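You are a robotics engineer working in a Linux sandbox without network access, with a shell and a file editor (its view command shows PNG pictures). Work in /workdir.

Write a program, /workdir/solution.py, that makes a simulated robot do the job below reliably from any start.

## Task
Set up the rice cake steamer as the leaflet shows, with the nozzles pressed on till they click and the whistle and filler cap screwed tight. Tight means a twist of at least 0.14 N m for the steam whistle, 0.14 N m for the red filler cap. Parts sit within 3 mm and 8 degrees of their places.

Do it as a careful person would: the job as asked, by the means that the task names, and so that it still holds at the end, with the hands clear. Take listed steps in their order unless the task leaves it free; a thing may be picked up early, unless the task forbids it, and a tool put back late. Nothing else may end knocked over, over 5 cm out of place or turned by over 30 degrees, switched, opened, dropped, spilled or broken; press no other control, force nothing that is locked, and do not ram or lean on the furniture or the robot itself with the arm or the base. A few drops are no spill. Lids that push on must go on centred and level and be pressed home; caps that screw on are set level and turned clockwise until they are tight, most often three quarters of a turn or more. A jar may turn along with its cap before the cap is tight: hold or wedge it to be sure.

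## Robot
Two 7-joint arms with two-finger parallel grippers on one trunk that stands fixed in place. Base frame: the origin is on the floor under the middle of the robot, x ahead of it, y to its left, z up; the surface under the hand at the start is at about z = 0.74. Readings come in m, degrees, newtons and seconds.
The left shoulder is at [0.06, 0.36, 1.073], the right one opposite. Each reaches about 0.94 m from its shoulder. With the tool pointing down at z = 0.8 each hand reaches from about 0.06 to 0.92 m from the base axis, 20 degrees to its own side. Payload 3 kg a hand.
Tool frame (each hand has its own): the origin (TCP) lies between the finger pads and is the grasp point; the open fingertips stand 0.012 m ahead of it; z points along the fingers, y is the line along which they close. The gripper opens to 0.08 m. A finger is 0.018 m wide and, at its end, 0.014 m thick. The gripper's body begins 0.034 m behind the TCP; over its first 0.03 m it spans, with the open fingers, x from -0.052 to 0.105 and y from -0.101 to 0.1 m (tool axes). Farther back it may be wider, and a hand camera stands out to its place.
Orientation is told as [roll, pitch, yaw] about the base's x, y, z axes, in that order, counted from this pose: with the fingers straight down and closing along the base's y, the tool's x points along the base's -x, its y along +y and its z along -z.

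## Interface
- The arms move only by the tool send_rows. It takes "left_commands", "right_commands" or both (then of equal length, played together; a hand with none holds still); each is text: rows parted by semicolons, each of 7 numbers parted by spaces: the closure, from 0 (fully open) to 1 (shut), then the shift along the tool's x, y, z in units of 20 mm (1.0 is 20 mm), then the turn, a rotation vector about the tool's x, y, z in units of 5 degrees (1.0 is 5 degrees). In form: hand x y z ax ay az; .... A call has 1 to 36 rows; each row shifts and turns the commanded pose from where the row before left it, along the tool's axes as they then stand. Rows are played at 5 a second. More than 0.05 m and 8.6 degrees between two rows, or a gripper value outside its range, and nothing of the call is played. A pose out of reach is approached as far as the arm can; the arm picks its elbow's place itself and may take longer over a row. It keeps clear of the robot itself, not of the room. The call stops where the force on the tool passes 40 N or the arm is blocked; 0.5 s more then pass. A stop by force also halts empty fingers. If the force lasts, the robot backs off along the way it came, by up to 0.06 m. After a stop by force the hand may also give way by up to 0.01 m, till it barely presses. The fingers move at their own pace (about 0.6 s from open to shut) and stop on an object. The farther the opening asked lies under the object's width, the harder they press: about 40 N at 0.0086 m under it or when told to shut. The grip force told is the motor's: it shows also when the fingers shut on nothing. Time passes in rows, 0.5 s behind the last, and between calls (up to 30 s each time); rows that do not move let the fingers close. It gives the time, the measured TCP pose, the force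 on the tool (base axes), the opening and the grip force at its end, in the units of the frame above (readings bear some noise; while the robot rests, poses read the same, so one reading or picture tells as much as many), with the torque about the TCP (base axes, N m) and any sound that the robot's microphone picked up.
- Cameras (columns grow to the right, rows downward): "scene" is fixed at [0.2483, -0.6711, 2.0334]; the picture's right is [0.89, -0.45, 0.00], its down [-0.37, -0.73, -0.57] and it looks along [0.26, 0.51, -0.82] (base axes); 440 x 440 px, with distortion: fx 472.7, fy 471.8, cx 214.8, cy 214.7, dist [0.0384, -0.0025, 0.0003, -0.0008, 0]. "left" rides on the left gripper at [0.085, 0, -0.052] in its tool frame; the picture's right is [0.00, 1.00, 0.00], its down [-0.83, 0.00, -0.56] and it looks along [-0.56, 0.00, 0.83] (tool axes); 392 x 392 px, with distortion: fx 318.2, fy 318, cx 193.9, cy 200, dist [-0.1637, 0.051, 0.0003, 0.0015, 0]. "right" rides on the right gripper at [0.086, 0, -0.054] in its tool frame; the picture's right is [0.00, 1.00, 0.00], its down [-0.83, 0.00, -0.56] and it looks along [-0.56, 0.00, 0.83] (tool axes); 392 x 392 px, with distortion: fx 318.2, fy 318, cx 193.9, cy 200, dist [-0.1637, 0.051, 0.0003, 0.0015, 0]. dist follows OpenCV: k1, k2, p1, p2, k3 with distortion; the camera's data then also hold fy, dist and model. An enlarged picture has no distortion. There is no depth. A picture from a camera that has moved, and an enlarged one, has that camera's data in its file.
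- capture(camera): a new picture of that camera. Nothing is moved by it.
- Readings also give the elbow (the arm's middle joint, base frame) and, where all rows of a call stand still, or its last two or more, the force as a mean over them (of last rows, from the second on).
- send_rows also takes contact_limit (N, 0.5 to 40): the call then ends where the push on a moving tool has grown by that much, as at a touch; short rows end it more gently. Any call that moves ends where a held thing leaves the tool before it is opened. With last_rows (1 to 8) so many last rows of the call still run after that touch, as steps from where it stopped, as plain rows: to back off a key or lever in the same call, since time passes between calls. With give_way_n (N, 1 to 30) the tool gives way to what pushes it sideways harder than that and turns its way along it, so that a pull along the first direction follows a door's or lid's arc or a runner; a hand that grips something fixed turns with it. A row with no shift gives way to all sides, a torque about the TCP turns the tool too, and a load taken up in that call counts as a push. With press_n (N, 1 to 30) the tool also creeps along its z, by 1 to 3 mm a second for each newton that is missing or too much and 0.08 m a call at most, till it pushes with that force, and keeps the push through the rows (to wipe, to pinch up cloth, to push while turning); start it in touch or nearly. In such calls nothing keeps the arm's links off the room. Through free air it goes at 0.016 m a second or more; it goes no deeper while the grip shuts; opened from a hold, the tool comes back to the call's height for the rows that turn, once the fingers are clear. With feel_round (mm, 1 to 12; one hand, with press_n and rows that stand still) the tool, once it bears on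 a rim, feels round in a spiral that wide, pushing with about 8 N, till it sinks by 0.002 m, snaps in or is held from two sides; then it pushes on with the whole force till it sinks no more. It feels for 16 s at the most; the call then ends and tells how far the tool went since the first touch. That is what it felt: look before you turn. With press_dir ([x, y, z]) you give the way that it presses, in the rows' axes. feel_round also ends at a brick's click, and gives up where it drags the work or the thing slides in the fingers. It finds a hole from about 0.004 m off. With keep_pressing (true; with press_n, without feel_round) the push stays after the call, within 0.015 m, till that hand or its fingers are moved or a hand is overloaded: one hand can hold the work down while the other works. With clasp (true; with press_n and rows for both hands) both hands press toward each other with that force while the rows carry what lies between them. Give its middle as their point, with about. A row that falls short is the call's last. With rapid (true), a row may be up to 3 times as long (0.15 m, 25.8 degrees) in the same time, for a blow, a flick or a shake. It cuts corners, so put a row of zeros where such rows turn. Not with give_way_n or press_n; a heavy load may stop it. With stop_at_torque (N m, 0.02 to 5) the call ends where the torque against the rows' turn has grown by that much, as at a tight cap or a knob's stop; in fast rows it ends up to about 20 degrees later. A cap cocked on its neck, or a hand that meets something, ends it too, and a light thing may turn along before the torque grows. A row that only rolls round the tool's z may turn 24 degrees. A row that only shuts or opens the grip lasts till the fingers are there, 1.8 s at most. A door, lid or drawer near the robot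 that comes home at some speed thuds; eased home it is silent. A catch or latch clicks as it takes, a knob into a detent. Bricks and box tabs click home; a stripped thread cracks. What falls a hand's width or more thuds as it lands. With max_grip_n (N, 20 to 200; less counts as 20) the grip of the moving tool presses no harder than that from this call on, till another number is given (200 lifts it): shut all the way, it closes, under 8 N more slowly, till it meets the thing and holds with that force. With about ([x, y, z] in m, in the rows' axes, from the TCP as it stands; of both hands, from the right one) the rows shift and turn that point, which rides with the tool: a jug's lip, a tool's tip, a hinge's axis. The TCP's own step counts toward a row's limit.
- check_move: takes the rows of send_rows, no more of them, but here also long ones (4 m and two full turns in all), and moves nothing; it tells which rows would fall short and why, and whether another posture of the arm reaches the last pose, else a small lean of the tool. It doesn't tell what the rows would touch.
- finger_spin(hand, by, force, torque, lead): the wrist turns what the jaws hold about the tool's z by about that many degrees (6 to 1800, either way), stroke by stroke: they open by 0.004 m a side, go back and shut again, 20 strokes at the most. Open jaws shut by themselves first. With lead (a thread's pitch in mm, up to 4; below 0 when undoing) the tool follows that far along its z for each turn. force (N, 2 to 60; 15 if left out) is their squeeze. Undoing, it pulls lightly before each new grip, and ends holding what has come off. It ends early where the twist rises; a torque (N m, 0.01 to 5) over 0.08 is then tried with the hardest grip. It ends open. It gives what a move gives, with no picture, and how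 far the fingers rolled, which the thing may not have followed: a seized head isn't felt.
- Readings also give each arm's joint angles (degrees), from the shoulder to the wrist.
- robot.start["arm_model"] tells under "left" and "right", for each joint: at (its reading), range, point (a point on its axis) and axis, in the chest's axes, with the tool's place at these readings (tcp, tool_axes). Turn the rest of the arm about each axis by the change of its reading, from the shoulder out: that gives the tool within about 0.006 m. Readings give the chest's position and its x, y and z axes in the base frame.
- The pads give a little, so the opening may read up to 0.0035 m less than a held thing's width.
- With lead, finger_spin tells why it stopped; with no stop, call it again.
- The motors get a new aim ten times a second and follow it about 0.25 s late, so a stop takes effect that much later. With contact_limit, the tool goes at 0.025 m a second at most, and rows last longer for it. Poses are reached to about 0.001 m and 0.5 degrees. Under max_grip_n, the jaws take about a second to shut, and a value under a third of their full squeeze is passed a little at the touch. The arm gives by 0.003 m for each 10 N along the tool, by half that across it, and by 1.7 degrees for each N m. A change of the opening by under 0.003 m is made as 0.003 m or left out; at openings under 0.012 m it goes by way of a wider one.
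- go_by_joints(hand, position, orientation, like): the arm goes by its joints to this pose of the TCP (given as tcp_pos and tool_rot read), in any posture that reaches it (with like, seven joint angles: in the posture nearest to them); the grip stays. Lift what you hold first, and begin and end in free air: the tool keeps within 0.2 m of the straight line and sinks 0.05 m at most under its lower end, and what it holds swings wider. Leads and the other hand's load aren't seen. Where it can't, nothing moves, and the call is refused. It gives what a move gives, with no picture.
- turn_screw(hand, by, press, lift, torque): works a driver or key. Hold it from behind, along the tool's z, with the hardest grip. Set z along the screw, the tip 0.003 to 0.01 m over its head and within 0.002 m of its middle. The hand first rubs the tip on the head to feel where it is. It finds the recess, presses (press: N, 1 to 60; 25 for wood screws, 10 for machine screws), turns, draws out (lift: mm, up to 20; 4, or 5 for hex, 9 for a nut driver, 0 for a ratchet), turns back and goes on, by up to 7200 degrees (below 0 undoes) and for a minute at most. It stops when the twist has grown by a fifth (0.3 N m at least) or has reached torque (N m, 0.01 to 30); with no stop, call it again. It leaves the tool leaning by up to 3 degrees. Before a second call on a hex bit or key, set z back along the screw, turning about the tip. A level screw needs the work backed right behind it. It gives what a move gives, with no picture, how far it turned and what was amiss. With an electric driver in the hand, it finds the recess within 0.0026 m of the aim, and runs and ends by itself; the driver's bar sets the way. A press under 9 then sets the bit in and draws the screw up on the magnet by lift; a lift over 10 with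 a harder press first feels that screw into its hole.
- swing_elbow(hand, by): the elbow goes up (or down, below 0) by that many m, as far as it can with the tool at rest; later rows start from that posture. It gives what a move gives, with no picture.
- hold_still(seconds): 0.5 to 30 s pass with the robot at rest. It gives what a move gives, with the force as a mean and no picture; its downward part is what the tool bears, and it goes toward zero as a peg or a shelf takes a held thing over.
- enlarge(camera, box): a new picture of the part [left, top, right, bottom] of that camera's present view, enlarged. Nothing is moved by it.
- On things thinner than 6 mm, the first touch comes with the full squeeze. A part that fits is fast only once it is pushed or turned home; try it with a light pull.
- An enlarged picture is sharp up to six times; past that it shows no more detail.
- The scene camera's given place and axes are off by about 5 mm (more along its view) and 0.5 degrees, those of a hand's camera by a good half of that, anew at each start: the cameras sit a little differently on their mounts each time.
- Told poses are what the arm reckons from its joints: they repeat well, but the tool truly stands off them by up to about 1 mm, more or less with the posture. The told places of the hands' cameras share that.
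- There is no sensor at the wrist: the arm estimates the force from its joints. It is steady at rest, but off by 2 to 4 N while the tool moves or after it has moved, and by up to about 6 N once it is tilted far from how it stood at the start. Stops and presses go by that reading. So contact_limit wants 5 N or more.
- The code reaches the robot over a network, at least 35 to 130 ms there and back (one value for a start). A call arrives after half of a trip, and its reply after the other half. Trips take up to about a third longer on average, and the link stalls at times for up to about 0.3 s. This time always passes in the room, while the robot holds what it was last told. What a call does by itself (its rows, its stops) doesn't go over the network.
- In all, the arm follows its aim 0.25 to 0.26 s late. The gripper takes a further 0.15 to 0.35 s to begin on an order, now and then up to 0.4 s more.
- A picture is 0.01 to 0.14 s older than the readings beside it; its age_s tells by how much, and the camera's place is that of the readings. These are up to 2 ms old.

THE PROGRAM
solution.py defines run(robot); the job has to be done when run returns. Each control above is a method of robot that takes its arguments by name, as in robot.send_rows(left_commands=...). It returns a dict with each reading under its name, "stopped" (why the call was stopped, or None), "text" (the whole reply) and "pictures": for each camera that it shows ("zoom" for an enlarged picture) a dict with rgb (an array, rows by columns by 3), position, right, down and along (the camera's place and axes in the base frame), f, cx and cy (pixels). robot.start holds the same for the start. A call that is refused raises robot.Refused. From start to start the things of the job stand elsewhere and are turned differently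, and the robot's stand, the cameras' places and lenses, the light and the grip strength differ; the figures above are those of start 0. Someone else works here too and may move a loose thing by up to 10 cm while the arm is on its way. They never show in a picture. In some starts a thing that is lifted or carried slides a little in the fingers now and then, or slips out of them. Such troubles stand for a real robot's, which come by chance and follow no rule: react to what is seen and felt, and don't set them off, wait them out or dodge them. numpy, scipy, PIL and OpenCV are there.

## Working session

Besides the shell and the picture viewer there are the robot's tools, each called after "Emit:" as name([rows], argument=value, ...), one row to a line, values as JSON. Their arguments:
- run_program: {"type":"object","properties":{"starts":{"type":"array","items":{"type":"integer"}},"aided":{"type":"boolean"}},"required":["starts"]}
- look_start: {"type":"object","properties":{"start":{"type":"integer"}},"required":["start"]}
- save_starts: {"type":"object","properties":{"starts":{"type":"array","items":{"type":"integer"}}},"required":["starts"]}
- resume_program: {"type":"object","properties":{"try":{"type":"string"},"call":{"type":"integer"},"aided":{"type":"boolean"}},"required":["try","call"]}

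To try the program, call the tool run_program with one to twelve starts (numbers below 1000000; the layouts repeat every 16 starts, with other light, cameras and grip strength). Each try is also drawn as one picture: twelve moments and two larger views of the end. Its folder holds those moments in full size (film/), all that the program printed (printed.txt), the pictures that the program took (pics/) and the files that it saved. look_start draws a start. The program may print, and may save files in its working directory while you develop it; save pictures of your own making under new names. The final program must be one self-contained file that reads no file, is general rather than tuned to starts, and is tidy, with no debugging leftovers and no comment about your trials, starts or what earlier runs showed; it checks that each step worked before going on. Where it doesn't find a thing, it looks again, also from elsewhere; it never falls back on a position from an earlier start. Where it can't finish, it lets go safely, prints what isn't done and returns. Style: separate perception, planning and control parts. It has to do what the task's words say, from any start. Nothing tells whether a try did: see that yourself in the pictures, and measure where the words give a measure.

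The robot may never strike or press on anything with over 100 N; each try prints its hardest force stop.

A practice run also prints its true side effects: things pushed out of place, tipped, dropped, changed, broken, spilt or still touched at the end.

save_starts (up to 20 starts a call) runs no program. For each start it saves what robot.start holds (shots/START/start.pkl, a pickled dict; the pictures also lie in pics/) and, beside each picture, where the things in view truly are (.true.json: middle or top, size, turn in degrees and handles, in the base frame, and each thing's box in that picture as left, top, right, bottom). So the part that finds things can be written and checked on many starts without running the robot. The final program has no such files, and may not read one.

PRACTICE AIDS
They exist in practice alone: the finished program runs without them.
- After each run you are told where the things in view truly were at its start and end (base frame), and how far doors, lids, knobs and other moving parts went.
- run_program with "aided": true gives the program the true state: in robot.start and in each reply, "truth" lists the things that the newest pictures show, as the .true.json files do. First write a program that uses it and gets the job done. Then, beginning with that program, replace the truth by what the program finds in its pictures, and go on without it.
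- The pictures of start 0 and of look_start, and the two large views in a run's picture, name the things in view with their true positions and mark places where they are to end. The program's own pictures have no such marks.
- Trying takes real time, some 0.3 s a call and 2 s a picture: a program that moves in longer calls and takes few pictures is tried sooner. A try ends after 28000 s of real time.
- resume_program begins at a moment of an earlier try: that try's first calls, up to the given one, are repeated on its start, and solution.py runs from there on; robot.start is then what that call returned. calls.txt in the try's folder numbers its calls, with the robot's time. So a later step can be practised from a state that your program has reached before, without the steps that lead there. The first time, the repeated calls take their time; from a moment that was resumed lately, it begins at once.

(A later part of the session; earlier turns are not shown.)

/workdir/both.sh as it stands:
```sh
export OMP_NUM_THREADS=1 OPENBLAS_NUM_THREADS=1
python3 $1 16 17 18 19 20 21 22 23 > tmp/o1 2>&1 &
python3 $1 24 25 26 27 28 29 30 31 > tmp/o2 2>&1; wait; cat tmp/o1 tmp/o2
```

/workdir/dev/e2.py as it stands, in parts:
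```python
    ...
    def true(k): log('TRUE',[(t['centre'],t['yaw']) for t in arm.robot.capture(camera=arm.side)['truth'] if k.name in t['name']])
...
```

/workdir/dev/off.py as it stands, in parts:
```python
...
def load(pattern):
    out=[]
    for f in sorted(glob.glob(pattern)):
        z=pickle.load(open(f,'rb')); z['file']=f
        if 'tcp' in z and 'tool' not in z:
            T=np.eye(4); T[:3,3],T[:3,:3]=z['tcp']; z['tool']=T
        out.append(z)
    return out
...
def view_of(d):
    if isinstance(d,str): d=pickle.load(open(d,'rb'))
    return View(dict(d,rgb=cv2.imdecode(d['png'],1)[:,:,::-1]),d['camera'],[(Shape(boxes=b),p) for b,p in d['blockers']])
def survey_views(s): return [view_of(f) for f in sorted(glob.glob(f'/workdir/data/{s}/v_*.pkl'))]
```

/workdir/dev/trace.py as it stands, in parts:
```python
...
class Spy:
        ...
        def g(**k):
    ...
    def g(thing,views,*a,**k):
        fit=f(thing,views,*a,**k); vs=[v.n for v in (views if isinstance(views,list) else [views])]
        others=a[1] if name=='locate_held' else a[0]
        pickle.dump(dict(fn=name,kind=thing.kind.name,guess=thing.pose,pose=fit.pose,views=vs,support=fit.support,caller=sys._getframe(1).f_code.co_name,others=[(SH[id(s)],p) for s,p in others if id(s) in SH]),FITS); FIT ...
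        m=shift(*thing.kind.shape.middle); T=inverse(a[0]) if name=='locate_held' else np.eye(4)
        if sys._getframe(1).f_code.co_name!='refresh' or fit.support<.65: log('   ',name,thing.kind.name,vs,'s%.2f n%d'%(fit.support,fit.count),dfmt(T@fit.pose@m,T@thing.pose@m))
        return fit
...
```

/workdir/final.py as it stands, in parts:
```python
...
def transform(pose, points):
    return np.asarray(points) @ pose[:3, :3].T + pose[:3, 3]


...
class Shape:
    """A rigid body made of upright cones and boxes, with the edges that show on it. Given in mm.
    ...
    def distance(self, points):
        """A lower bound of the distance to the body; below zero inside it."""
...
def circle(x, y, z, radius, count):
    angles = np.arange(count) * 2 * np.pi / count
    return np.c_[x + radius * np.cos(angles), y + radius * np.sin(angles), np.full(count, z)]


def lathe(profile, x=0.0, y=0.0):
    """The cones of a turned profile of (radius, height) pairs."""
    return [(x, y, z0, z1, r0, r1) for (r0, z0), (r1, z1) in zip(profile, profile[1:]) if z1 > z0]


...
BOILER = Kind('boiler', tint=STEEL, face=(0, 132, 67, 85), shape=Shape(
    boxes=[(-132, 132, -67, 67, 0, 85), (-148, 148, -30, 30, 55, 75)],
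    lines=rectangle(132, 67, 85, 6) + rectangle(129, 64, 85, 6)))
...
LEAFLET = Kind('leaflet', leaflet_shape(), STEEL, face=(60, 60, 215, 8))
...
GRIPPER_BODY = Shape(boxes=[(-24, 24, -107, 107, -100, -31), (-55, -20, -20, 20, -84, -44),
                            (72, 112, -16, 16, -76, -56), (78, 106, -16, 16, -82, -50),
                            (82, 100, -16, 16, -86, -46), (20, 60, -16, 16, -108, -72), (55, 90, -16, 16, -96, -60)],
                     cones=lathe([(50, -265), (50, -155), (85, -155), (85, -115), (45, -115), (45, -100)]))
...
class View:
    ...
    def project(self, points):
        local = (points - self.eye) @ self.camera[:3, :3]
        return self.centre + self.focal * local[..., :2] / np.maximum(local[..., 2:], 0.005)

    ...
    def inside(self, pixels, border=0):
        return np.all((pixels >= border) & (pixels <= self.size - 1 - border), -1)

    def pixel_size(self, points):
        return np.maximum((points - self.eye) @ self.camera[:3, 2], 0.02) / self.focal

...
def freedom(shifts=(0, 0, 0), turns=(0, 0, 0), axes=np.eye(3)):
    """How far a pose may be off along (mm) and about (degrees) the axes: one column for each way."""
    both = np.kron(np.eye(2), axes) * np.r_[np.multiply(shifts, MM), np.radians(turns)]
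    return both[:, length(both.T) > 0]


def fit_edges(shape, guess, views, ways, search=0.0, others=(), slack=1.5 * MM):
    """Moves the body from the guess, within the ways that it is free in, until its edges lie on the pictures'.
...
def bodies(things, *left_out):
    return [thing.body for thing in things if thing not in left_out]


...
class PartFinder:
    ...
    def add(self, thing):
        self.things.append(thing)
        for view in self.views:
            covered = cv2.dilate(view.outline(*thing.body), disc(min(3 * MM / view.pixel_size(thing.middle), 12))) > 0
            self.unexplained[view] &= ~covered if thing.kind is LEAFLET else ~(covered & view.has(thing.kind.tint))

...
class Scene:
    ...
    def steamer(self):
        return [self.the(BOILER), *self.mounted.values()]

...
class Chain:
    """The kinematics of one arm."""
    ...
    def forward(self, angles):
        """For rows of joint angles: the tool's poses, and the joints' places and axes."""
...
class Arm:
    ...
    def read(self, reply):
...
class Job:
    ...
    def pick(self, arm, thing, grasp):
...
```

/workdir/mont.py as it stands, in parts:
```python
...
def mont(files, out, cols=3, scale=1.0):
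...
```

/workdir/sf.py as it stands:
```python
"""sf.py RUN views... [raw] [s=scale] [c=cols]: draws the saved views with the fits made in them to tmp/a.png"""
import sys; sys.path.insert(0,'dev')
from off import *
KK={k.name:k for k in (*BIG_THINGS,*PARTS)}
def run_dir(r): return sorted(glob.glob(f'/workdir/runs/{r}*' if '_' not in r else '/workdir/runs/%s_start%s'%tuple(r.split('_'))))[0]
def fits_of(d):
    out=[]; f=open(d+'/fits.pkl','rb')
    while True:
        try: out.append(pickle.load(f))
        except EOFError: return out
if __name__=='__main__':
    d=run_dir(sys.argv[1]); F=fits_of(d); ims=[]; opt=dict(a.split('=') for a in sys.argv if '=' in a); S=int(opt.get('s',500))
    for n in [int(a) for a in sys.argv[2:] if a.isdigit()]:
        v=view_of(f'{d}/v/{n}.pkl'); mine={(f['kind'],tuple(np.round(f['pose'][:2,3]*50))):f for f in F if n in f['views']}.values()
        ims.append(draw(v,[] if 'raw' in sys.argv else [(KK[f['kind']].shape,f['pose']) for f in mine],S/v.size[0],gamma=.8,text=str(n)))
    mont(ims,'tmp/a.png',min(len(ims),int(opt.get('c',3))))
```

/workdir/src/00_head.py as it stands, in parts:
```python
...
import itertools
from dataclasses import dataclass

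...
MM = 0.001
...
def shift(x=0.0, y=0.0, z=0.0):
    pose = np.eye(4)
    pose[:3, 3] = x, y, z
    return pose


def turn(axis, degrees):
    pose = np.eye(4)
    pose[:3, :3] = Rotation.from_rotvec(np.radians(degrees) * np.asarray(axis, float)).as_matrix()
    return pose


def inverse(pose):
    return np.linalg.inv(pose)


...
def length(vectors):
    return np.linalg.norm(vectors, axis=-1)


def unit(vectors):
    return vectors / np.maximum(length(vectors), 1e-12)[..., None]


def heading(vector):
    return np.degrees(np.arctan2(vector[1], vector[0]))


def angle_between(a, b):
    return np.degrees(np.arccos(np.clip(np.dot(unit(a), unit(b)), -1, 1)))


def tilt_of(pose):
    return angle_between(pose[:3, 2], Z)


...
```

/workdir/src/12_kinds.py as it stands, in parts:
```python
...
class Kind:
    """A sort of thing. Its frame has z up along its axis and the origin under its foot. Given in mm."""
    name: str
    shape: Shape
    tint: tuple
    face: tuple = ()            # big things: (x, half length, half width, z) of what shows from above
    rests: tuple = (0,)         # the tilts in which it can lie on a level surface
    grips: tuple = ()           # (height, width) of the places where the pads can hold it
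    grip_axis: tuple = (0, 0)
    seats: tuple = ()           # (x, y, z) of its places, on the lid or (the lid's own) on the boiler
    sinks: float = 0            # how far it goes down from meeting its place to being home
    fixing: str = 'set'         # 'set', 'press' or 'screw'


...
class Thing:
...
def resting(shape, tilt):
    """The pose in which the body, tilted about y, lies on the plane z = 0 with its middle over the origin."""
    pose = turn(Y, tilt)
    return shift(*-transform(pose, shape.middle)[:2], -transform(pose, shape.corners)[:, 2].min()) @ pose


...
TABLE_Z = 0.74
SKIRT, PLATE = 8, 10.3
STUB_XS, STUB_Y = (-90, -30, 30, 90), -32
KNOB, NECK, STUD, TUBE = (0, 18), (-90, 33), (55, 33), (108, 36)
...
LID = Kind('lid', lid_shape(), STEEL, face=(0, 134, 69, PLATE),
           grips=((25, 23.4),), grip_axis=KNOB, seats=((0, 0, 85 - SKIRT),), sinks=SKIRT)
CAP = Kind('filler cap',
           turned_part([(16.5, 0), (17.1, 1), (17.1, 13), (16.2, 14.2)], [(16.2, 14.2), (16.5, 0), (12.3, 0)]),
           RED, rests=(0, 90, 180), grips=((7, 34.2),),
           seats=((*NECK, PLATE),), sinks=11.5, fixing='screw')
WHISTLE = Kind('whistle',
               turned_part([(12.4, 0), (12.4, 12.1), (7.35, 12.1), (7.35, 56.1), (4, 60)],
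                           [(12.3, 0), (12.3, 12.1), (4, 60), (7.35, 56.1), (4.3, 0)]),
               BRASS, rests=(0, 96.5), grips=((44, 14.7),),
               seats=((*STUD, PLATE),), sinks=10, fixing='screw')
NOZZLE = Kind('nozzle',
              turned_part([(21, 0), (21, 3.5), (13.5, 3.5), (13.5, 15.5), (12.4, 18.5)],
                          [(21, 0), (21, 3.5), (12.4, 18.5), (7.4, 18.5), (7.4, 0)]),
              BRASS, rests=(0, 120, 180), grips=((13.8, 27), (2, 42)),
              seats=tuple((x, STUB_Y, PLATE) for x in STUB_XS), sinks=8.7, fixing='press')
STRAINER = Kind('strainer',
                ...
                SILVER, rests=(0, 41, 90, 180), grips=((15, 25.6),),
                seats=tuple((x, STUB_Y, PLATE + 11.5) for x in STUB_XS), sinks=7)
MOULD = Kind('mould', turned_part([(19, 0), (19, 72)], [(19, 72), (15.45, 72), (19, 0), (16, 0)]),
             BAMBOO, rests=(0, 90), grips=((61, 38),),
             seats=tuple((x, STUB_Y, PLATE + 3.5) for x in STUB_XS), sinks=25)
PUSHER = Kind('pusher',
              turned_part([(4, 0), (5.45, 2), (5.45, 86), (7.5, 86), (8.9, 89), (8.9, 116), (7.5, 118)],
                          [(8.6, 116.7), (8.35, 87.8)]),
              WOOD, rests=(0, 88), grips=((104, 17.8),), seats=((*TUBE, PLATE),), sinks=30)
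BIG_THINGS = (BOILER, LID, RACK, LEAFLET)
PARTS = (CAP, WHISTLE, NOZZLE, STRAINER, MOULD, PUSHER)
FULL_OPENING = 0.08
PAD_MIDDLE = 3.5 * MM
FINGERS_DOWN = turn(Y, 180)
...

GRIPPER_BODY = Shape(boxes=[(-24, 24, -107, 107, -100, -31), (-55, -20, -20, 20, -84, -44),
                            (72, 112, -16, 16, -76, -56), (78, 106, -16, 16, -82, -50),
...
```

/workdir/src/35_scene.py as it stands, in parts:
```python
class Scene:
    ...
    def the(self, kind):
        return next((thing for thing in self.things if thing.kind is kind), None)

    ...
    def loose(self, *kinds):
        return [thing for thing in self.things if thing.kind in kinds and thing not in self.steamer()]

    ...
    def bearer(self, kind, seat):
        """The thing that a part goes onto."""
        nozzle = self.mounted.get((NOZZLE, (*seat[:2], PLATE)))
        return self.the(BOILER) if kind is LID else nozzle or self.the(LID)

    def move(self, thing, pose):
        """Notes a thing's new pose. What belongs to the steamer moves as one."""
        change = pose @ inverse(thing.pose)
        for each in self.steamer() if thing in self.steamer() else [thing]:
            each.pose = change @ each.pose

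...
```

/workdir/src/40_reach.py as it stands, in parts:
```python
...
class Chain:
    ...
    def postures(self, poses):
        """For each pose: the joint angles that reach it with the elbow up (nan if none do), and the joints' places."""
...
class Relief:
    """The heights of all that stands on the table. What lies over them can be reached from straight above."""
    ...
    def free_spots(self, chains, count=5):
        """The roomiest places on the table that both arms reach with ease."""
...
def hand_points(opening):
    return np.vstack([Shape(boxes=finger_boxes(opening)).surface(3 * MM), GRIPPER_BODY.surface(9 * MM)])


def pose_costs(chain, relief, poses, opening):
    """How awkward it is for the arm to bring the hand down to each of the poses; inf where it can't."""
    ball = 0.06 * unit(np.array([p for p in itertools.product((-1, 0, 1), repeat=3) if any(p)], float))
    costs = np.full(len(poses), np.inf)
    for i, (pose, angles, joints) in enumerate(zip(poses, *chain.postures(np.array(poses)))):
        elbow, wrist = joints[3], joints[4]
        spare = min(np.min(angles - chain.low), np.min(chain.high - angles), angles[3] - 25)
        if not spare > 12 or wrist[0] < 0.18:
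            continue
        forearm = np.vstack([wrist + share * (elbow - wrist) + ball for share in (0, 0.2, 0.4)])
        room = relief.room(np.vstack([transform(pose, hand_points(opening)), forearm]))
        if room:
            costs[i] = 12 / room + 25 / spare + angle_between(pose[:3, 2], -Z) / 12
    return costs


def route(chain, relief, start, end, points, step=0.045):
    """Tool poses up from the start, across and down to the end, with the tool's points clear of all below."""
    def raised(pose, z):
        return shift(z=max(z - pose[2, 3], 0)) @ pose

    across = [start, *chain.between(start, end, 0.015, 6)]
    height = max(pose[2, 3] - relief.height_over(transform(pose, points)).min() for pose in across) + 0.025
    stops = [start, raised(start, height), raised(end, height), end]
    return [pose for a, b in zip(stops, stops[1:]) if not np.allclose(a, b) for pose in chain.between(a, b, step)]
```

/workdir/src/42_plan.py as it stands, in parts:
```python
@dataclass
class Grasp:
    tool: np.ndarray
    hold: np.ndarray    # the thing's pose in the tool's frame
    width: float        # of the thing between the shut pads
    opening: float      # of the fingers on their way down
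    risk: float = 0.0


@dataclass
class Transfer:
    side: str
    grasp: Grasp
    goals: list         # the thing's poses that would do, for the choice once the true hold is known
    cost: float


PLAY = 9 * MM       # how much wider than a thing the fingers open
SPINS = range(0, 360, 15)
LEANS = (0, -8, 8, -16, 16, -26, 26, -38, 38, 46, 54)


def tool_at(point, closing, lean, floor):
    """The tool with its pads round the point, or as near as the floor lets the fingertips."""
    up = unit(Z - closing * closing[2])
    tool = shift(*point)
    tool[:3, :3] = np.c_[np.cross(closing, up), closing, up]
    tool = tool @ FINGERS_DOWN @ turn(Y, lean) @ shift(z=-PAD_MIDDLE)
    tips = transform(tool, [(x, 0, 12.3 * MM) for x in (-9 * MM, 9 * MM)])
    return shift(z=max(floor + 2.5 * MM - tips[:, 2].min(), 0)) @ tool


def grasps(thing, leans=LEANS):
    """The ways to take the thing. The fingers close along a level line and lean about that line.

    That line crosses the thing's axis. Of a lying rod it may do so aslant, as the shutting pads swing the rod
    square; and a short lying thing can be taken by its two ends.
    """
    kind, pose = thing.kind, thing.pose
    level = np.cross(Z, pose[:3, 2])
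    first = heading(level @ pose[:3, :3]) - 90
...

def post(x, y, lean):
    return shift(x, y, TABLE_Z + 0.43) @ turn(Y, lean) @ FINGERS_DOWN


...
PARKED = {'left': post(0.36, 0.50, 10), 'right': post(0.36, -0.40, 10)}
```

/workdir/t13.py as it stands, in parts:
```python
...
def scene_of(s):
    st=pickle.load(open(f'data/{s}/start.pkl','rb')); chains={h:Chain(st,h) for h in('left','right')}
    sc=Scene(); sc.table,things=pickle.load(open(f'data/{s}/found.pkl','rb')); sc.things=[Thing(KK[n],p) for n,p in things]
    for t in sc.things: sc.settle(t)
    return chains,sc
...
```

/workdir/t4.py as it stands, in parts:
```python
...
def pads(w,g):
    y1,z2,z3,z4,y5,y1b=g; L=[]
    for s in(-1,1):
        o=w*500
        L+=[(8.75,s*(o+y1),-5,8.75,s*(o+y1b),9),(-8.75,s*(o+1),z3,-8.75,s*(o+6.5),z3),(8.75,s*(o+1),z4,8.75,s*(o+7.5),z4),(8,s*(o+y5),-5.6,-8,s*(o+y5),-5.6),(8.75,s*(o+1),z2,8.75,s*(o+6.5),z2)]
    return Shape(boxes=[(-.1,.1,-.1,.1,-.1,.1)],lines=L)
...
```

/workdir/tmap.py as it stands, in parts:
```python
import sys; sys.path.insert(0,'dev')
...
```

Emit:
run_program(starts=[16], aided=true)

```text
start 16: the program ran to its end; ended at 21 s after 28 calls; force stops 0; side effects: none; picture: runs/015_start16/film.png
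truly, at the start (base frame, m): steamer boiler middle [0.535, 0.176, 0.782], turned -2.0 degrees; steamer lid middle [0.755, 0.415, 0.76], turned -90.0 degrees; cake strainer middle [0.495, -0.131, 0.748], turned -65.0 degrees; bamboo mould middle [0.811, -0.265, 0.776], turned -147.0 degrees; cake strainer middle [0.592, -0.286, 0.748], turned 9.0 degrees; bamboo mould middle [0.456, -0.299, 0.776], turned -53.0 degrees; cake strainer middle [0.591, 0.013, 0.748], turned -149.0 degrees; bamboo mould middle [0.442, -0.379, 0.776], turned -153.0 degrees; cake strainer middle [0.59, -0.338, 0.748], turned 70.0 degrees; bamboo mould middle [0.743, -0.235, 0.776], turned -5.0 degrees; cake pusher middle [0.653, -0.283, 0.803], turned -93.0 degrees; steam nozzle middle [0.572, 0.414, 0.749], turned -160.0 degrees; steam nozzle middle [0.783, 0.63, 0.749], turned 122.0 degrees; steam nozzle middle [0.641, 0.516, 0.749], turned 113.0 degrees; steam nozzle middle [0.499, 0.581, 0.749], turned -122.0 degrees; steam whistle middle [0.75, -0.132, 0.75], turned 114.0 degrees
truly, at the end (base frame, m): steamer boiler middle [0.535, 0.176, 0.782], turned -2.0 degrees; steamer lid middle [0.755, 0.415, 0.76], turned -90.0 degrees; cake strainer middle [0.495, -0.131, 0.748], turned -65.0 degrees; bamboo mould middle [0.811, -0.265, 0.776], turned -147.0 degrees; cake strainer middle [0.592, -0.286, 0.748], turned 9.0 degrees; bamboo mould middle [0.456, -0.299, 0.776], turned -53.0 degrees; cake strainer middle [0.591, 0.013, 0.748], turned -149.0 degrees; bamboo mould middle [0.442, -0.379, 0.776], turned -153.0 degrees; cake strainer middle [0.59, -0.338, 0.748], turned 70.0 degrees; bamboo mould middle [0.743, -0.235, 0.776], turned -5.0 degrees; cake pusher middle [0.653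, -0.283, 0.803], turned -93.0 degrees; steam nozzle middle [0.572, 0.414, 0.749], turned -160.0 degrees; steam nozzle middle [0.783, 0.63, 0.749], turned 122.0 degrees; steam nozzle middle [0.641, 0.516, 0.749], turned 113.0 degrees; steam nozzle middle [0.499, 0.581, 0.749], turned -122.0 degrees; steam whistle middle [0.75, -0.132, 0.75], turned 114.0 degrees
```

```bash
cd /workdir && cat > t14.py <<'EOF'
from sf import *
d=run_dir('015'); ims=[]; c=Chain(pickle.load(open(d+'/v/start.pkl','rb')),'right')
for y in (0,90,180):
    z=pickle.load(open(f'{d}/v/h{y}.pkl','rb')); v=view_of(z); im=v.rgb[:,:,::-1].copy()
    for h in GRIPPER_BODY.hulls: cv2.polylines(im,[cv2.convexHull(np.int32(v.project(transform(z['other'],h))*8))],True,(255,0,255),1,cv2.LINE_AA,3)
    for p in v.project(c.forward(z['angles'][None])[1][0]): cv2.circle(im,tuple(int(a) for a in p),4,(0,0,255),-1)
    if v.camera[2,1]>0: im=im[::-1,::-1]
    ims.append(im[60:620,150:640])
mont(ims,'tmp/a.png',3,1.25)
EOF
python3 t14.py
```

```text
(no output)
```

View /workdir/tmp/a.png

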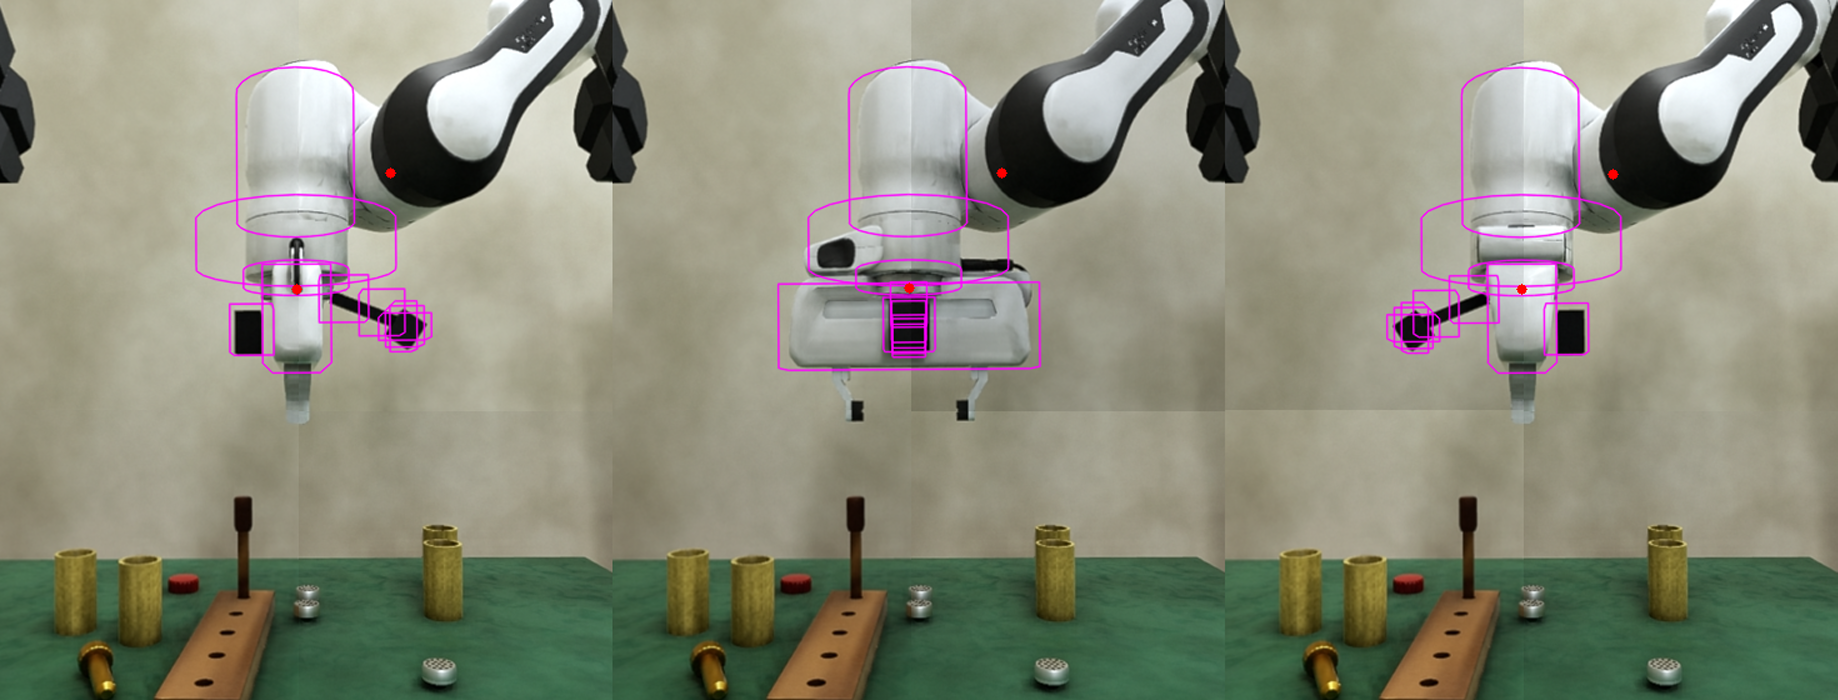

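```bash
cd /workdir && python3 - <<'EOF'
p='src/00_head.py'; s=open(p).read()
s=s.replace("    pose[:3, :3] = Rotation.from_rotvec(np.radians(degrees) * np.asarray(axis, float)).as_matrix()\n","    pose[:3, :3] = cv2.Rodrigues(np.radians(degrees) * np.asarray(axis, float))[0]\n")
open(p,'w').write(s)
p='src/12_kinds.py'; s=open(p).read()
s=s[:s.index('GRIPPER_BODY = ')]+'''GRIPPER_BODY = Shape(boxes=[(-22, 22, -102, 102, -100, -33), (-31, 31, -45, 45, -100, -70),
                            (-53, -20, -18, 18, -84, -44), (-38, 38, -86, 0, -155, -108), (-6, 6, 0, 104, -128, -100),
                            (72, 112, -16, 16, -76, -56), (78, 106, -16, 16, -82, -50), (82, 100, -16, 16, -86, -46),
                            (20, 60, -16, 16, -108, -72), (55, 90, -16, 16, -96, -60)],
                     cones=lathe([(47, -268), (47, -100)]))
'''
s=s.replace("""    grips: tuple = ()  ""","""    sway: float = 10            # the tilt from which it comes back to standing; 0 if it needs a holder
    grips: tuple = ()  """)
s=s.replace("RED, rests=(0, 90, 180), grips=((7, 34.2),),\n           seats=((*NECK, PLATE),), sinks=11.5,","RED, rests=(0, 90, 180), sway=30, grips=((11, 34.2),),\n           seats=((*NECK, FOOT),), sinks=10.5,")
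s=s.replace("seats=((*STUD, PLATE),), sinks=10,","seats=((*STUD, FOOT),), sinks=9,")
s=s.replace("BRASS, rests=(0, 120, 180), grips=((13.8, 27), (2, 42)),\n              seats=tuple((x, STUB_Y, PLATE) for x in STUB_XS), sinks=8.7,","BRASS, rests=(0, 120, 180), sway=45, grips=((13.8, 27), (2, 42)),\n              seats=tuple((x, STUB_Y, FOOT) for x in STUB_XS), sinks=8,")
s=s.replace("(x, STUB_Y, PLATE + 11.5)","(x, STUB_Y, FOOT + 11.5)").replace("(x, STUB_Y, PLATE + 3.5)","(x, STUB_Y, FOOT + 3.5)").replace("seats=((*TUBE, PLATE),), sinks=30","seats=((*TUBE, FOOT),), sinks=29").replace("WOOD, rests=(0, 88), grips","WOOD, rests=(0, 88), sway=0, grips")
s=s.replace("SKIRT, PLATE = 8, 10.3\n","SKIRT, PLATE, FOOT = 8, 10.3, 11.1      # heights on the lid: its rim's underside, its top, the feet of its parts\n")
open(p,'w').write(s)
p='src/35_scene.py'; s=open(p).read(); open(p,'w').write(s.replace("(*seat[:2], PLATE)","(*seat[:2], FOOT)"))
p='src/40_reach.py'; s=open(p).read()
a,b=s.index('def pose_costs'),s.index('def route')
s=s[:a]+'''def pose_costs(chains, relief, poses, openings):
    """How awkward it is for each arm (rows) to bring its hand down to each pose (columns); inf where it can't."""
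    ball = 0.06 * unit(np.array([p for p in itertools.product((-1, 0, 1), repeat=3) if any(p)], float))
    costs = np.full((len(chains), len(poses)), np.inf)
    rooms = [relief.room(transform(pose, points[::16])) and relief.room(transform(pose, points))
             for pose, points in zip(poses, map(hand_points, np.broadcast_to(openings, len(poses))))]
    clear = np.flatnonzero(rooms)
    for row, chain in zip(costs, chains) if len(clear) else ():
        for i, angles, joints in zip(clear, *chain.postures(np.array(poses)[clear])):
            elbow, wrist = joints[3], joints[4]
            spare = min(np.min(angles - chain.low), np.min(chain.high - angles), angles[3] - 25)
            if spare > 12 and wrist[0] > 0.18:
                forearm = np.vstack([wrist + share * (elbow - wrist) + ball for share in (0, 0.2, 0.4)])
                room = min(rooms[i], relief.room(forearm))
                row[i] = 12 / room + 25 / spare + angle_between(poses[i][:3, 2], -Z) / 12 if room else np.inf
    return costs


'''+s[b:]
open(p,'w').write(s)
p='src/42_plan.py'; s=open(p).read()
tail=s[s.index('def post('):]
s='''@dataclass
class Grasp:
    tool: np.ndarray
    hold: np.ndarray    # the thing's pose in the tool's frame
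    width: float        # of the thing between the shut pads
    opening: float      # of the fingers on their way down
    cost: float
    side: str = ''


@dataclass
class Transfer:
    thing: Thing = None
    grasp: Grasp = None
    goals: tuple = ()   # the thing's poses that would do, the easiest first
    cost: float = np.inf
    mounts: bool = False


PLAY = 9 * MM       # how much wider than a thing the fingers open
SPINS = range(0, 360, 15)
# How finely grasps are tried: turns round the thing, leans of the hand, and shifts (mm) of the pads off its axis.
PLAIN = SPINS, (0, -8, 8, -16, 16, -26, 26, -38, 38, 46, 54), (0,)
THOROUGH = np.arange(0, 360, 7.5), range(-40, 56, 5), (0, -3.5, 3.5)


def tool_at(point, closing, lean, offset, floor):
    """The tool with its pads round the point, or as near as the floor lets the fingertips."""
    up = unit(Z - closing * closing[2])
    tool = shift(*point)
    tool[:3, :3] = np.c_[np.cross(closing, up), closing, up]
    tool = tool @ FINGERS_DOWN @ shift(offset * MM) @ turn(Y, lean) @ shift(z=-PAD_MIDDLE)
    tips = transform(tool, [(x, 0, 12.3 * MM) for x in (-9 * MM, 9 * MM)])
    return shift(z=max(floor + 2.5 * MM - tips[:, 2].min(), 0)) @ tool


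def grip_lines(thing, spins):
    """The level lines along which the fingers can close on the thing.

    Each is (the thing's pose, spun to match; point; direction; width; slants; cost). A line crosses the thing's
    axis, or joins the two ends of a short lying thing. On a lying rod the fingers may close aslant, as they
    swing it square.
    """
    kind, pose = thing.kind, thing.pose
    level = np.cross(Z, pose[:3, 2])
    if length(level) > 0.1 and kind is not LID:
        spins = heading(level @ pose[:3, :3]) + np.array([-90, 90])
    lying, long = abs(tilt_of(pose) - 90) < 12, np.ptp(kind.shape.corners[:, 2])
    for spin in spins:
        spun = pose @ shift(*np.multiply(kind.grip_axis, MM)) @ turn(Z, spin)
        for rank, (height, width) in enumerate(np.multiply(kind.grips, MM)):
            slants = (0, -20, 20, -35, 35, -50, 50) if lying and long > 3 * width else (0,)
            cost = 2 * abs(np.sin(np.radians(spin))) if kind is LID else 6 * rank
            yield pose if kind is LID else spun, transform(spun, height * Z), spun[:3, 1], width, slants, cost
        if lying and long + PLAY < FULL_OPENING:
            yield spun, thing.middle, np.cross(spun[:3, 1], Z), long, (0,), 3


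def grasps(thing, spins, leans, offsets):
    """The ways to take the thing, with the hand leaning about the line along which its fingers close."""
    floor = transform(thing.pose, thing.kind.shape.corners)[:, 2].min()
    surface = transform(thing.pose, thing.kind.shape.surface(3 * MM))
    for line, lean, offset in itertools.product(grip_lines(thing, spins), leans, offsets):
        pose, point, closing, width, slants, cost = line
        tool, opening = tool_at(point, closing, lean, offset, floor), width + PLAY
        hold = inverse(tool) @ pose
        for slant in slants if hand_clears(thing.kind, tuple(np.round(hold, 4).flat), width) else ():
            if slant:
                tool = tool_at(point, turn(Z, slant)[:3, :3] @ closing, lean, offset, floor)
                near = transform(inverse(tool), surface)
                reach = np.abs(near[np.abs(near @ np.cross(tool[2, :3], Y)) < 16 * MM, 1]).max()
                opening = np.ceil((2 * reach + PLAY) / 0.004) * 0.004
            if opening <= FULL_OPENING:
                yield Grasp(tool, hold, width, opening, cost + abs(slant) / 9 + abs(offset) / 3)


@functools.lru_cache(maxsize=256)
def hand_clears(kind, hold, width):
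    """Whether the hand touches the thing that it holds with nothing but its pads."""
    points = transform(inverse(np.reshape(hold, (4, 4))), hand_points(width + 2 * MM))
    near = length(points - kind.shape.middle) < kind.shape.radius + 5 * MM
    return np.all(kind.shape.distance(points[near]) > 0.5 * MM)


def cheapest(choices, default=Transfer()):
    return min(choices, key=lambda choice: choice.cost, default=default)


class Planner:
    """Chooses what is carried next, by which hand and in which grasp."""
    EASY = 4.5      # the cost up to which a grasp needs no second thought
    DETOUR = 3      # the cost of setting something down on the way

    def __init__(self, chains, scene):
        self.chains, self.scene = chains, scene

    def relief(self, *left_out):
        return Relief(self.scene.table, [thing for thing in self.scene.things if thing not in left_out])

    def picks(self, thing, relief):
        """The grasps that an arm has room for, the easiest first."""
        picks = []
        for search in PLAIN, THOROUGH:
            options = list(grasps(thing, *search))
            costs = pose_costs(self.chains.values(), relief, [g.tool for g in options], [g.opening for g in options])
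            picks += [replace(grasp, side=side, cost=grasp.cost + cost) for side, row in zip(self.chains, costs)
                      for grasp, cost in zip(options, row) if cost < np.inf]
            if sum(pick.cost < self.EASY for pick in picks) > 3:
                break
        return sorted(picks, key=lambda pick: pick.cost)

    def put(self, thing, grasp, goals, relief):
        """The transfer of a thing that is held in this grasp."""
        tools = [goal @ inverse(grasp.hold) for goal in goals]
        costs = pose_costs([self.chains[grasp.side]], relief, tools, grasp.width + PLAY)[0]
        return Transfer(thing, grasp, [goals[i] for i in np.argsort(costs)], grasp.cost + costs.min(initial=np.inf))

    def transfer(self, thing, picks, goals, relief):
        """The easiest way to bring a thing to one of the goals."""
        best, tried = Transfer(), set()
        for grasp in itertools.takewhile(lambda grasp: grasp.cost + 1 < best.cost, picks):
            hold = (grasp.side, *np.round(grasp.hold, 3).flat)
            if hold not in tried:
                tried.add(hold)
                best = cheapest([best, self.put(thing, grasp, goals, relief)])
        return best

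    def grasp_in_place(self, kind, pose, relief):
        """The easiest grasp from straight above of a part on its seat, or None."""
        options = [grasp for grasp in grasps(Thing(kind, pose), SPINS, (0,), (0,)) if not grasp.cost]
        costs = pose_costs(self.chains.values(), relief, [g.tool for g in options], options[0].opening)
        return cheapest([replace(grasp, side=side, cost=cost) for side, row in zip(self.chains, costs)
                         for grasp, cost in zip(options, row) if cost < np.inf], None)

    def seat_goals(self, kind, seat):
        """The poses of a part on its seat. The lid goes on so that its two threads can be reached."""
        place = self.scene.place(kind, seat)
        if kind is not LID:
            return [place @ turn(Z, spin) for spin in SPINS]
        goals, relief = [place, place @ turn(Z, 180)], self.relief(self.scene.the(LID))
        return [goal for goal in goals
                if all(self.grasp_in_place(part, goal @ shift(*np.multiply(part.seats[0], MM)), relief)
                       for part in (CAP, WHISTLE))] or goals

    def table_goals(self, kind, tilt, relief):
        """Poses of a tilted thing at free places. A thing that stays lying is laid so that it can be stood up."""
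        rest = shift(z=TABLE_Z + 4 * MM * (kind is CAP)) @ resting(kind.shape, tilt)
        goals = [shift(*spot) @ turn(Z, bearing) @ rest
                 for spot in relief.free_spots(self.chains.values()) for bearing in SPINS[::2]]
        righting = [grasp for grasp in grasps(Thing(kind, rest), (), (-26,), (0,)) if grasp.hold[2, 2] < 0.2]
        if abs(tilt) <= kind.sway or not goals or not righting:
            return goals
        grasp = min(righting, key=lambda grasp: grasp.cost + grasp.hold[2, 2])
        tools = [goal @ inverse(rest) @ grasp.tool for goal in goals]
        costs = pose_costs(self.chains.values(), relief, tools, grasp.opening).min(0)
        return [goal for goal, cost in zip(goals, costs) if cost <= costs.min() + 1]

    def staging(self, thing, picks, relief):
        """A transfer to a free place on the table, where the thing then stands as nearly upright as can be."""
        kind = thing.kind
        standing = [(0, *np.linspace(-kind.sway, kind.sway, 2 + 2 * (kind.sway > 20)))] if kind.sway else []
        for tilts in standing + [(-rest, rest) for rest in kind.rests[1:]] if picks else ():
            options = [self.transfer(thing, picks, self.table_goals(kind, tilt, relief), relief) for tilt in tilts]
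            best = cheapest(replace(option, cost=option.cost + 2 * bool(tilt)) for option, tilt in zip(options, tilts))
            if best.thing:
                return best
        return Transfer()

    def toward_seat(self, thing, seat, ignored=()):
        """The first transfer on the thing's easiest way to the seat, with the cost of the whole way."""
        kind, bearer = thing.kind, self.scene.bearer(thing.kind, seat)
        relief = self.relief(thing, *ignored, bearer if bearer.kind is NOZZLE else None)
        picks, goals = self.picks(thing, relief), self.seat_goals(kind, seat)
        direct = replace(self.transfer(thing, picks, goals, relief), mounts=True)
        staging = Transfer() if direct.cost < 2 * self.EASY else self.staging(thing, picks, relief)
        if staging.thing:
            goal = staging.goals[0]
            staged = Thing(kind, shift(*goal[:2, 3], TABLE_Z) if tilt_of(goal) < kind.sway + 1 else goal)
            onward = self.transfer(staged, self.picks(staged, relief), goals, relief).cost
            righted = tilt_of(staged.pose) < tilt_of(thing.pose) - 20
            staging.cost += self.DETOUR + min(onward, 30 if righted else np.inf)
        return cheapest([direct, staging])

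    def clearing(self, thing, seat):
        """A transfer that takes one of the parts which hem the thing in to a free place."""
        near = [other for other in self.scene.loose(*PARTS) if 0 < length(other.middle - thing.middle) < 0.2]
        for movable in [other for other in near if other.kind is not PUSHER], near:
            wish = self.toward_seat(thing, seat, movable)
            hand = transform(wish.grasp.tool, hand_points(wish.grasp.opening)) if wish.thing else None
            for other in movable if wish.thing else ():
                if Relief(self.scene.table, [other]).room(hand) < 7:
                    transfer = self.aside(other)
                    if transfer.thing:
                        return replace(transfer, cost=transfer.cost + self.DETOUR + wish.cost)
        return Transfer()

    def aside(self, thing):
        thing = self.scene.topmost(thing)
        relief = self.relief(thing)
        return self.staging(thing, self.picks(thing, relief), relief)

    def next_transfer(self, things, seat):
        """What to carry next so that one of the things gets to the seat."""
        bare = [thing for thing in things if self.scene.topmost(thing) is thing]
        best = cheapest(self.toward_seat(thing, seat) for thing in bare) if bare else self.aside(things[0])
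        if not best.thing or best.grasp.cost > self.EASY + self.DETOUR:
            best = cheapest([best, *(self.clearing(thing, seat) for thing in bare)])
        return best


'''+tail
open(p,'w').write(s)
p='src/00_head.py'; s=open(p).read(); open(p,'w').write(s.replace('import dataclass','import dataclass, replace'))
p='src/35_scene.py'; s=open(p).read()
s=s.replace('''    def move(self''','''    def topmost(self, thing):
        """The loose part that lies on the thing, or else the thing itself."""
        lowest = transform(thing.pose, thing.kind.shape.corners)[:, 2].min()
        for other in self.loose(*PARTS):
            points = transform(other.pose, other.kind.shape.corners)
            if points[:, 2].min() > lowest + 5 * MM > thing.kind.shape.distance(
                    transform(inverse(thing.pose), points)).min() + lowest:
                return other
        return thing

    def move(self''')
open(p,'w').write(s)
EOF
cat > tplan.py <<'EOF'
from t13 import *
def reach_ok(chain,poses):
    a=chain.postures(np.array(poses))[0]; bad=~((a>chain.low+2)&(a<chain.high-2)).all(1); return '' if not bad.any() else ' UNREACH%d/%d'%(bad.sum(),len(bad))
def dry(name,chains,sc):
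    pl=Planner(chains,sc); t0=time.process_time(); out=[]; at=dict(PARKED); fail=0
    for k in (LID,*PARTS):
        for seat in k.seats:
            for n in range(6):
                p=pl.next_transfer(sc.loose(k),seat)
                if not p.thing: out.append(k.name[:4]+' NONE'); t=sc.loose(k)[0]; fail+=1; break
                t=p.thing; g=p.goals[0]; h=p.grasp.side; r=pl.relief(t); hp=hand_points(p.grasp.opening); end=shift(z=.045)@g@inverse(p.grasp.hold)
                u=reach_ok(chains[h],route(chains[h],r,at[h],shift(z=.16)@p.grasp.tool,hp))+reach_ok(chains[h],route(chains[h],r,shift(z=.03)@p.grasp.tool,end,np.vstack([hp,transform(p.grasp.hold,t.kind.shape.surface(.006))])))
                at=dict(PARKED); at[h]=end
                if not p.mounts or p.cost>8 or u: out.append('%s%s %s l%.0f/%.0f rm%d %.1f/%.1f%s'%(t.kind.name[:4],'' if p.mounts else '>t%.0f'%tilt_of(g),h[0],180-tilt_of(p.grasp.tool),180-tilt_of(end),r.room(transform(p.grasp.tool,hp)),p.grasp.cost,p.cost,u))
                t.pose=g if p.mounts or tilt_of(g)>t.kind.sway+1 or t.kind is LID else shift(*g[:2,3],.74)
                if p.mounts: break
            else: out.append('LOOP'); fail+=1
            if k is not LID or not p.thing: t.pose=sc.place(k,seat)
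            sc.mounted[k,seat]=t
    print(name,'%.0fs'%(time.process_time()-t0),' | '.join(out),flush=True); return fail
if __name__=='__main__':
    for s in map(int,sys.argv[1:]): dry(s,*scene_of(s))
EOF
bash both.sh tplan.py
```

```text
16 12s whis r l26/70 rm12 3.8/11.1
17 34s whis r l16/80 rm7 7.4/18.2 | stra>t0 r l0/0 rm12 1.6/9.0 | stra>t0 r l20/20 rm12 4.2/13.2 | moul l l38/38 rm12 5.5/10.0
18 17s whis r l26/70 rm12 4.0/11.5 | stra l l25/25 rm4 6.9/10.4
19 16s whis l l30/66 rm12 10.9/17.8
20 20s whis l l40/56 rm7 5.6/11.7
21 17s whis NONE | stra r l25/25 rm7 4.8/8.7
22 11s whis r l16/80 rm7 3.6/11.7
23 52s moul>t0 r l0/0 rm12 1.7/19.3 | whis r l40/56 rm12 7.0/13.2 | nozz r l20/20 rm7 9.9/13.1 | stra r l5/5 rm2 8.3/10.1
24 49s fill r l26/26 rm12 4.1/8.7 | whis r l40/56 rm7 12.5/18.8 | nozz r l16/16 rm7 9.5/12.3
25 15s whis r l8/88 rm12 4.4/13.2
26 20s moul>t0 r l0/0 rm12 1.6/30.6 | whis>t96 r l25/25 rm12 4.4/24.5 | whis l l16/80 rm12 3.3/11.5
27 23s stra>t0 r l0/0 rm12 1.6/3.2 | fill r l26/26 rm12 3.7/8.6 | whis r l5/92 rm7 6.6/16.7
28 32s moul>t0 r l0/0 rm12 1.6/18.5 | fill NONE | whis r l8/88 rm2 11.8/21.0 | stra r l30/30 rm7 6.6/10.6 | moul>t0 r l0/0 rm12 1.5/24.4 | stra r l50/40 rm2 13.3/18.4
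29 17s whis r l26/70 rm12 4.1/11.4 | stra r l30/30 rm12 4.9/8.8
30 15s fill r l35/35 rm12 5.4/10.6 | whis NONE
31 22s moul>t0 r l0/0 rm12 1.7/15.5 | fill r l30/30 rm12 4.7/9.4 | whis>t96 r l8/8 rm4 8.2/26.6 | whis l l26/70 rm12 3.9/11.2
```

```bash
cd /workdir && cat > t15.py <<'EOF'
from t13 import *
from tmap import topmap
def desc(g,r): return '%s yaw%.0f lean%.0f op%.0f rm%d c%.1f'%(g.side[0],heading(g.tool[:3,1]),np.degrees(np.arcsin(g.tool[2,0])),g.opening*1e3,r.room(transform(g.tool,hand_points(g.opening))),g.cost)
if __name__=='__main__':
  ims=[]
  for s,k in ((21,WHISTLE),(30,WHISTLE),(28,CAP)):
    chains,sc=scene_of(s); sc.the(LID).pose=sc.place(LID,LID.seats[0]); sc.mounted[LID,LID.seats[0]]=sc.the(LID); pl=Planner(chains,sc); t=sc.the(k)
    print(s,t.middle,'axis',heading(t.pose[:3,2]).round(),'in leaflet',transform(inverse(sc.the(LEAFLET).pose),t.middle),'in boiler',transform(inverse(sc.the(BOILER).pose),t.middle))
    for nm,ig in (('all',[]),('parts',sc.loose(*PARTS)),('parts+leaf',sc.loose(*PARTS,LEAFLET)),('parts+boiler',sc.loose(*PARTS)+sc.steamer())):
        r=pl.relief(t,*ig); P=pl.picks(t,r); print('  ',nm,len(P),[desc(g,r) for g in P[:3]])
    V=[v for v in survey_views(s) if v.inside(v.project(t.middle),60)]; V.sort(key=lambda v:v.pixel_size(t.middle))
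    for v in V[:2]:
        im=v.rgb[:,:,::-1].copy()
        for o in (sc.the(BOILER),sc.the(LEAFLET)):
            for h in o.kind.shape.hulls[-2:]: cv2.polylines(im,[cv2.convexHull(np.int32(v.project(transform(o.pose,h))*8))],True,(255,0,255),1,cv2.LINE_AA,3)
        ims.append(cv2.getRectSubPix(im,(400,400),tuple(map(float,v.project(t.middle)))))
  mont(ims,'tmp/a.png',3)
EOF
python3 t15.py
```

```text
21 [0.746 0.18  0.75 ] axis 105.0 in leaflet [-0.081 -0.034  0.01 ] in boiler [-0.044 -0.132  0.01 ]
   all 0 []
   parts 0 []
   parts+leaf 6 ['l yaw145 lean50 op80 rm4 c14.2', 'l yaw145 lean50 op56 rm7 c14.4', 'l yaw145 lean45 op56 rm4 c14.5']
   parts+boiler 49 ['l yaw15 lean-0 op24 rm7 c2.3', 'l yaw15 lean-16 op24 rm12 c2.9', 'l yaw15 lean-8 op24 rm7 c2.9']
30 [0.788 0.172 0.75 ] axis -104.0 in leaflet [-0.097  0.057  0.01 ] in boiler [ 0.189 -0.002  0.01 ]
   all 0 []
   parts 0 []
   parts+leaf 0 []
   parts+boiler 67 ['l yaw-14 lean-0 op24 rm12 c1.7', 'l yaw166 lean-0 op24 rm12 c1.9', 'l yaw-14 lean-8 op24 rm12 c2.3']
28 [ 0.916 -0.254  0.747] axis 0.0 in leaflet [ 0.096 -0.281  0.007] in boiler [-0.357 -0.322  0.007]
   all 0 []
   parts 7 ['r yaw-38 lean45 op43 rm12 c6.5', 'r yaw-38 lean50 op43 rm12 c7.0', 'r yaw-38 lean40 op43 rm12 c7.5']
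   parts+leaf 167 ['r yaw-90 lean26 op43 rm12 c4.6', 'r yaw90 lean-26 op43 rm12 c4.6', 'r yaw105 lean-26 op43 rm12 c4.6']
   parts+boiler 7 ['r yaw-38 lean45 op43 rm12 c6.5', 'r yaw-38 lean50 op43 rm12 c7.0', 'r yaw-38 lean40 op43 rm12 c7.5']
```

View /workdir/tmp/a.png

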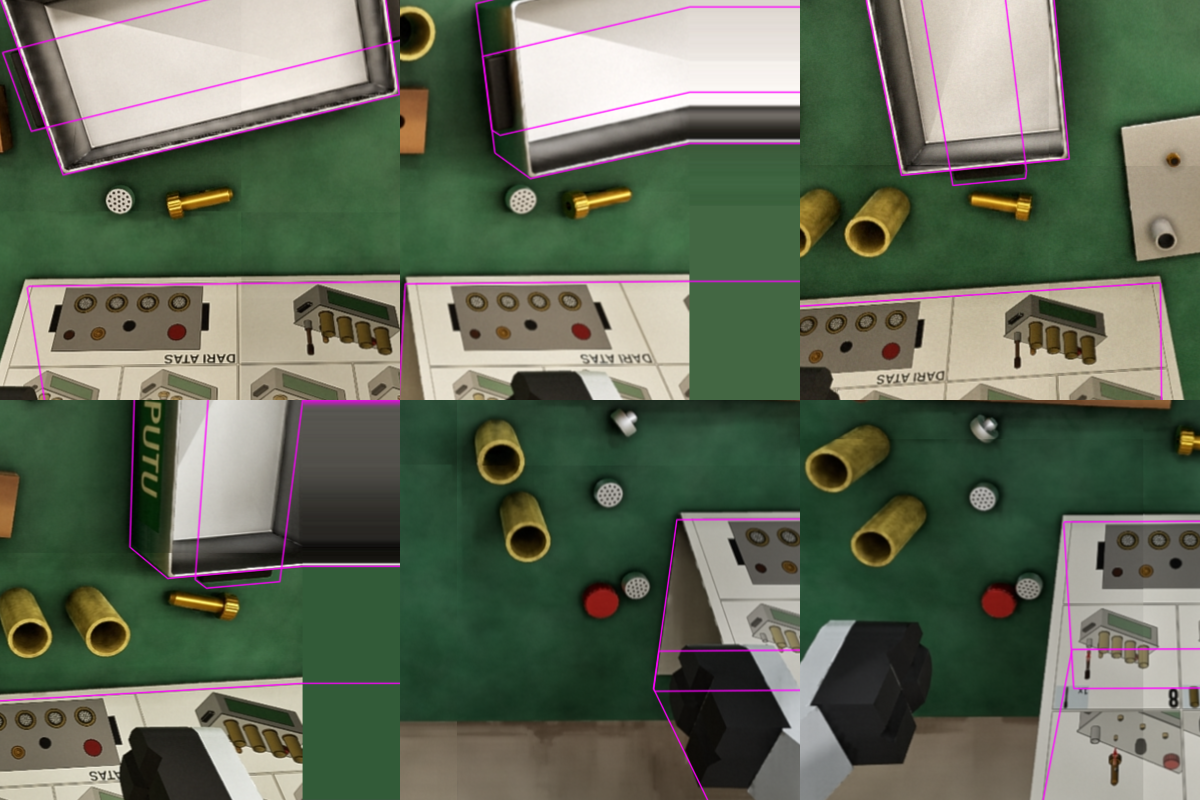

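```bash
cd /workdir && cat > t16.py <<'EOF'
from t13 import *
for s in (16,21,28,30,31):
    chains,sc=scene_of(s); V=survey_views(s); L=sc.the(LEAFLET); res=[]
    for sl in (58,60,62,64,66,68,70,72):
        for w in (208,210,212,215,218):
            k=np.tan(np.radians(sl)); sh=Shape(boxes=[(0,1,-1,1,0,1)],lines=[(0,-w,5,0,w,5)]+[(0,y,5,250/k,y,255) for y in(-w,w)]); sh.radius=.3
            f=fit_edges(sh,L.pose,V,freedom((5,5,1),(0,0,1)),0,bodies(sc.things,L),.005)
            g=[fit_edges(sh,f.pose,[v],freedom((1,1,.5),(0,0,.2)),0,bodies(sc.things,L),.002) for v in V]
            res.append((round(sum(x.support*x.count for x in g)/sum(x.count for x in g),2),sl,w,(transform(inverse(L.pose),f.pose[:3,3])*1e3).round().tolist()))
    print(s,sorted(res)[::-1][:4])
EOF
python3 t16.py; python3 - <<'EOF'
import json,glob
n=0
for f in glob.glob('/workdir/shots/*/pics/*.true.json')+glob.glob('/workdir/shots/*/*.true.json'):
    d=json.load(open(f)); d=d if isinstance(d,list) else d.get('things',[])
    for t in d:
        if 'leaf' in t['name'] and n<2: print(f,t); n+=1
EOF
tail -1 /workdir/runs/015_start16/log.txt
```

```text
16 [(1.0, 60, 210, [-0.0, -0.0, 0.0]), (0.98, 58, 210, [-1.0, 0.0, 2.0]), (0.97, 62, 210, [1.0, 0.0, -1.0]), (0.97, 60, 212, [-1.0, -1.0, 1.0])]
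21 [(1.0, 60, 210, [0.0, -0.0, 1.0]), (0.94, 60, 212, [-1.0, -1.0, 3.0]), (0.94, 60, 208, [-0.0, 2.0, 1.0]), (0.93, 58, 210, [-1.0, -0.0, 2.0])]
28 [(1.0, 60, 210, [0.0, 0.0, 1.0]), (0.96, 58, 210, [-1.0, -0.0, 3.0]), (0.93, 62, 210, [1.0, 0.0, -1.0]), (0.92, 58, 212, [-1.0, -1.0, 3.0])]
30 [(0.97, 60, 210, [0.0, 0.0, -1.0]), (0.94, 62, 210, [1.0, -0.0, -3.0]), (0.93, 60, 208, [2.0, -1.0, -3.0]), (0.93, 58, 210, [-1.0, 0.0, 1.0])]
31 [(0.98, 60, 210, [-0.0, 0.0, 1.0]), (0.98, 60, 208, [1.0, 1.0, -1.0]), (0.95, 62, 210, [1.0, -0.0, -1.0]), (0.91, 62, 208, [2.0, 1.0, -3.0])]
[]
```

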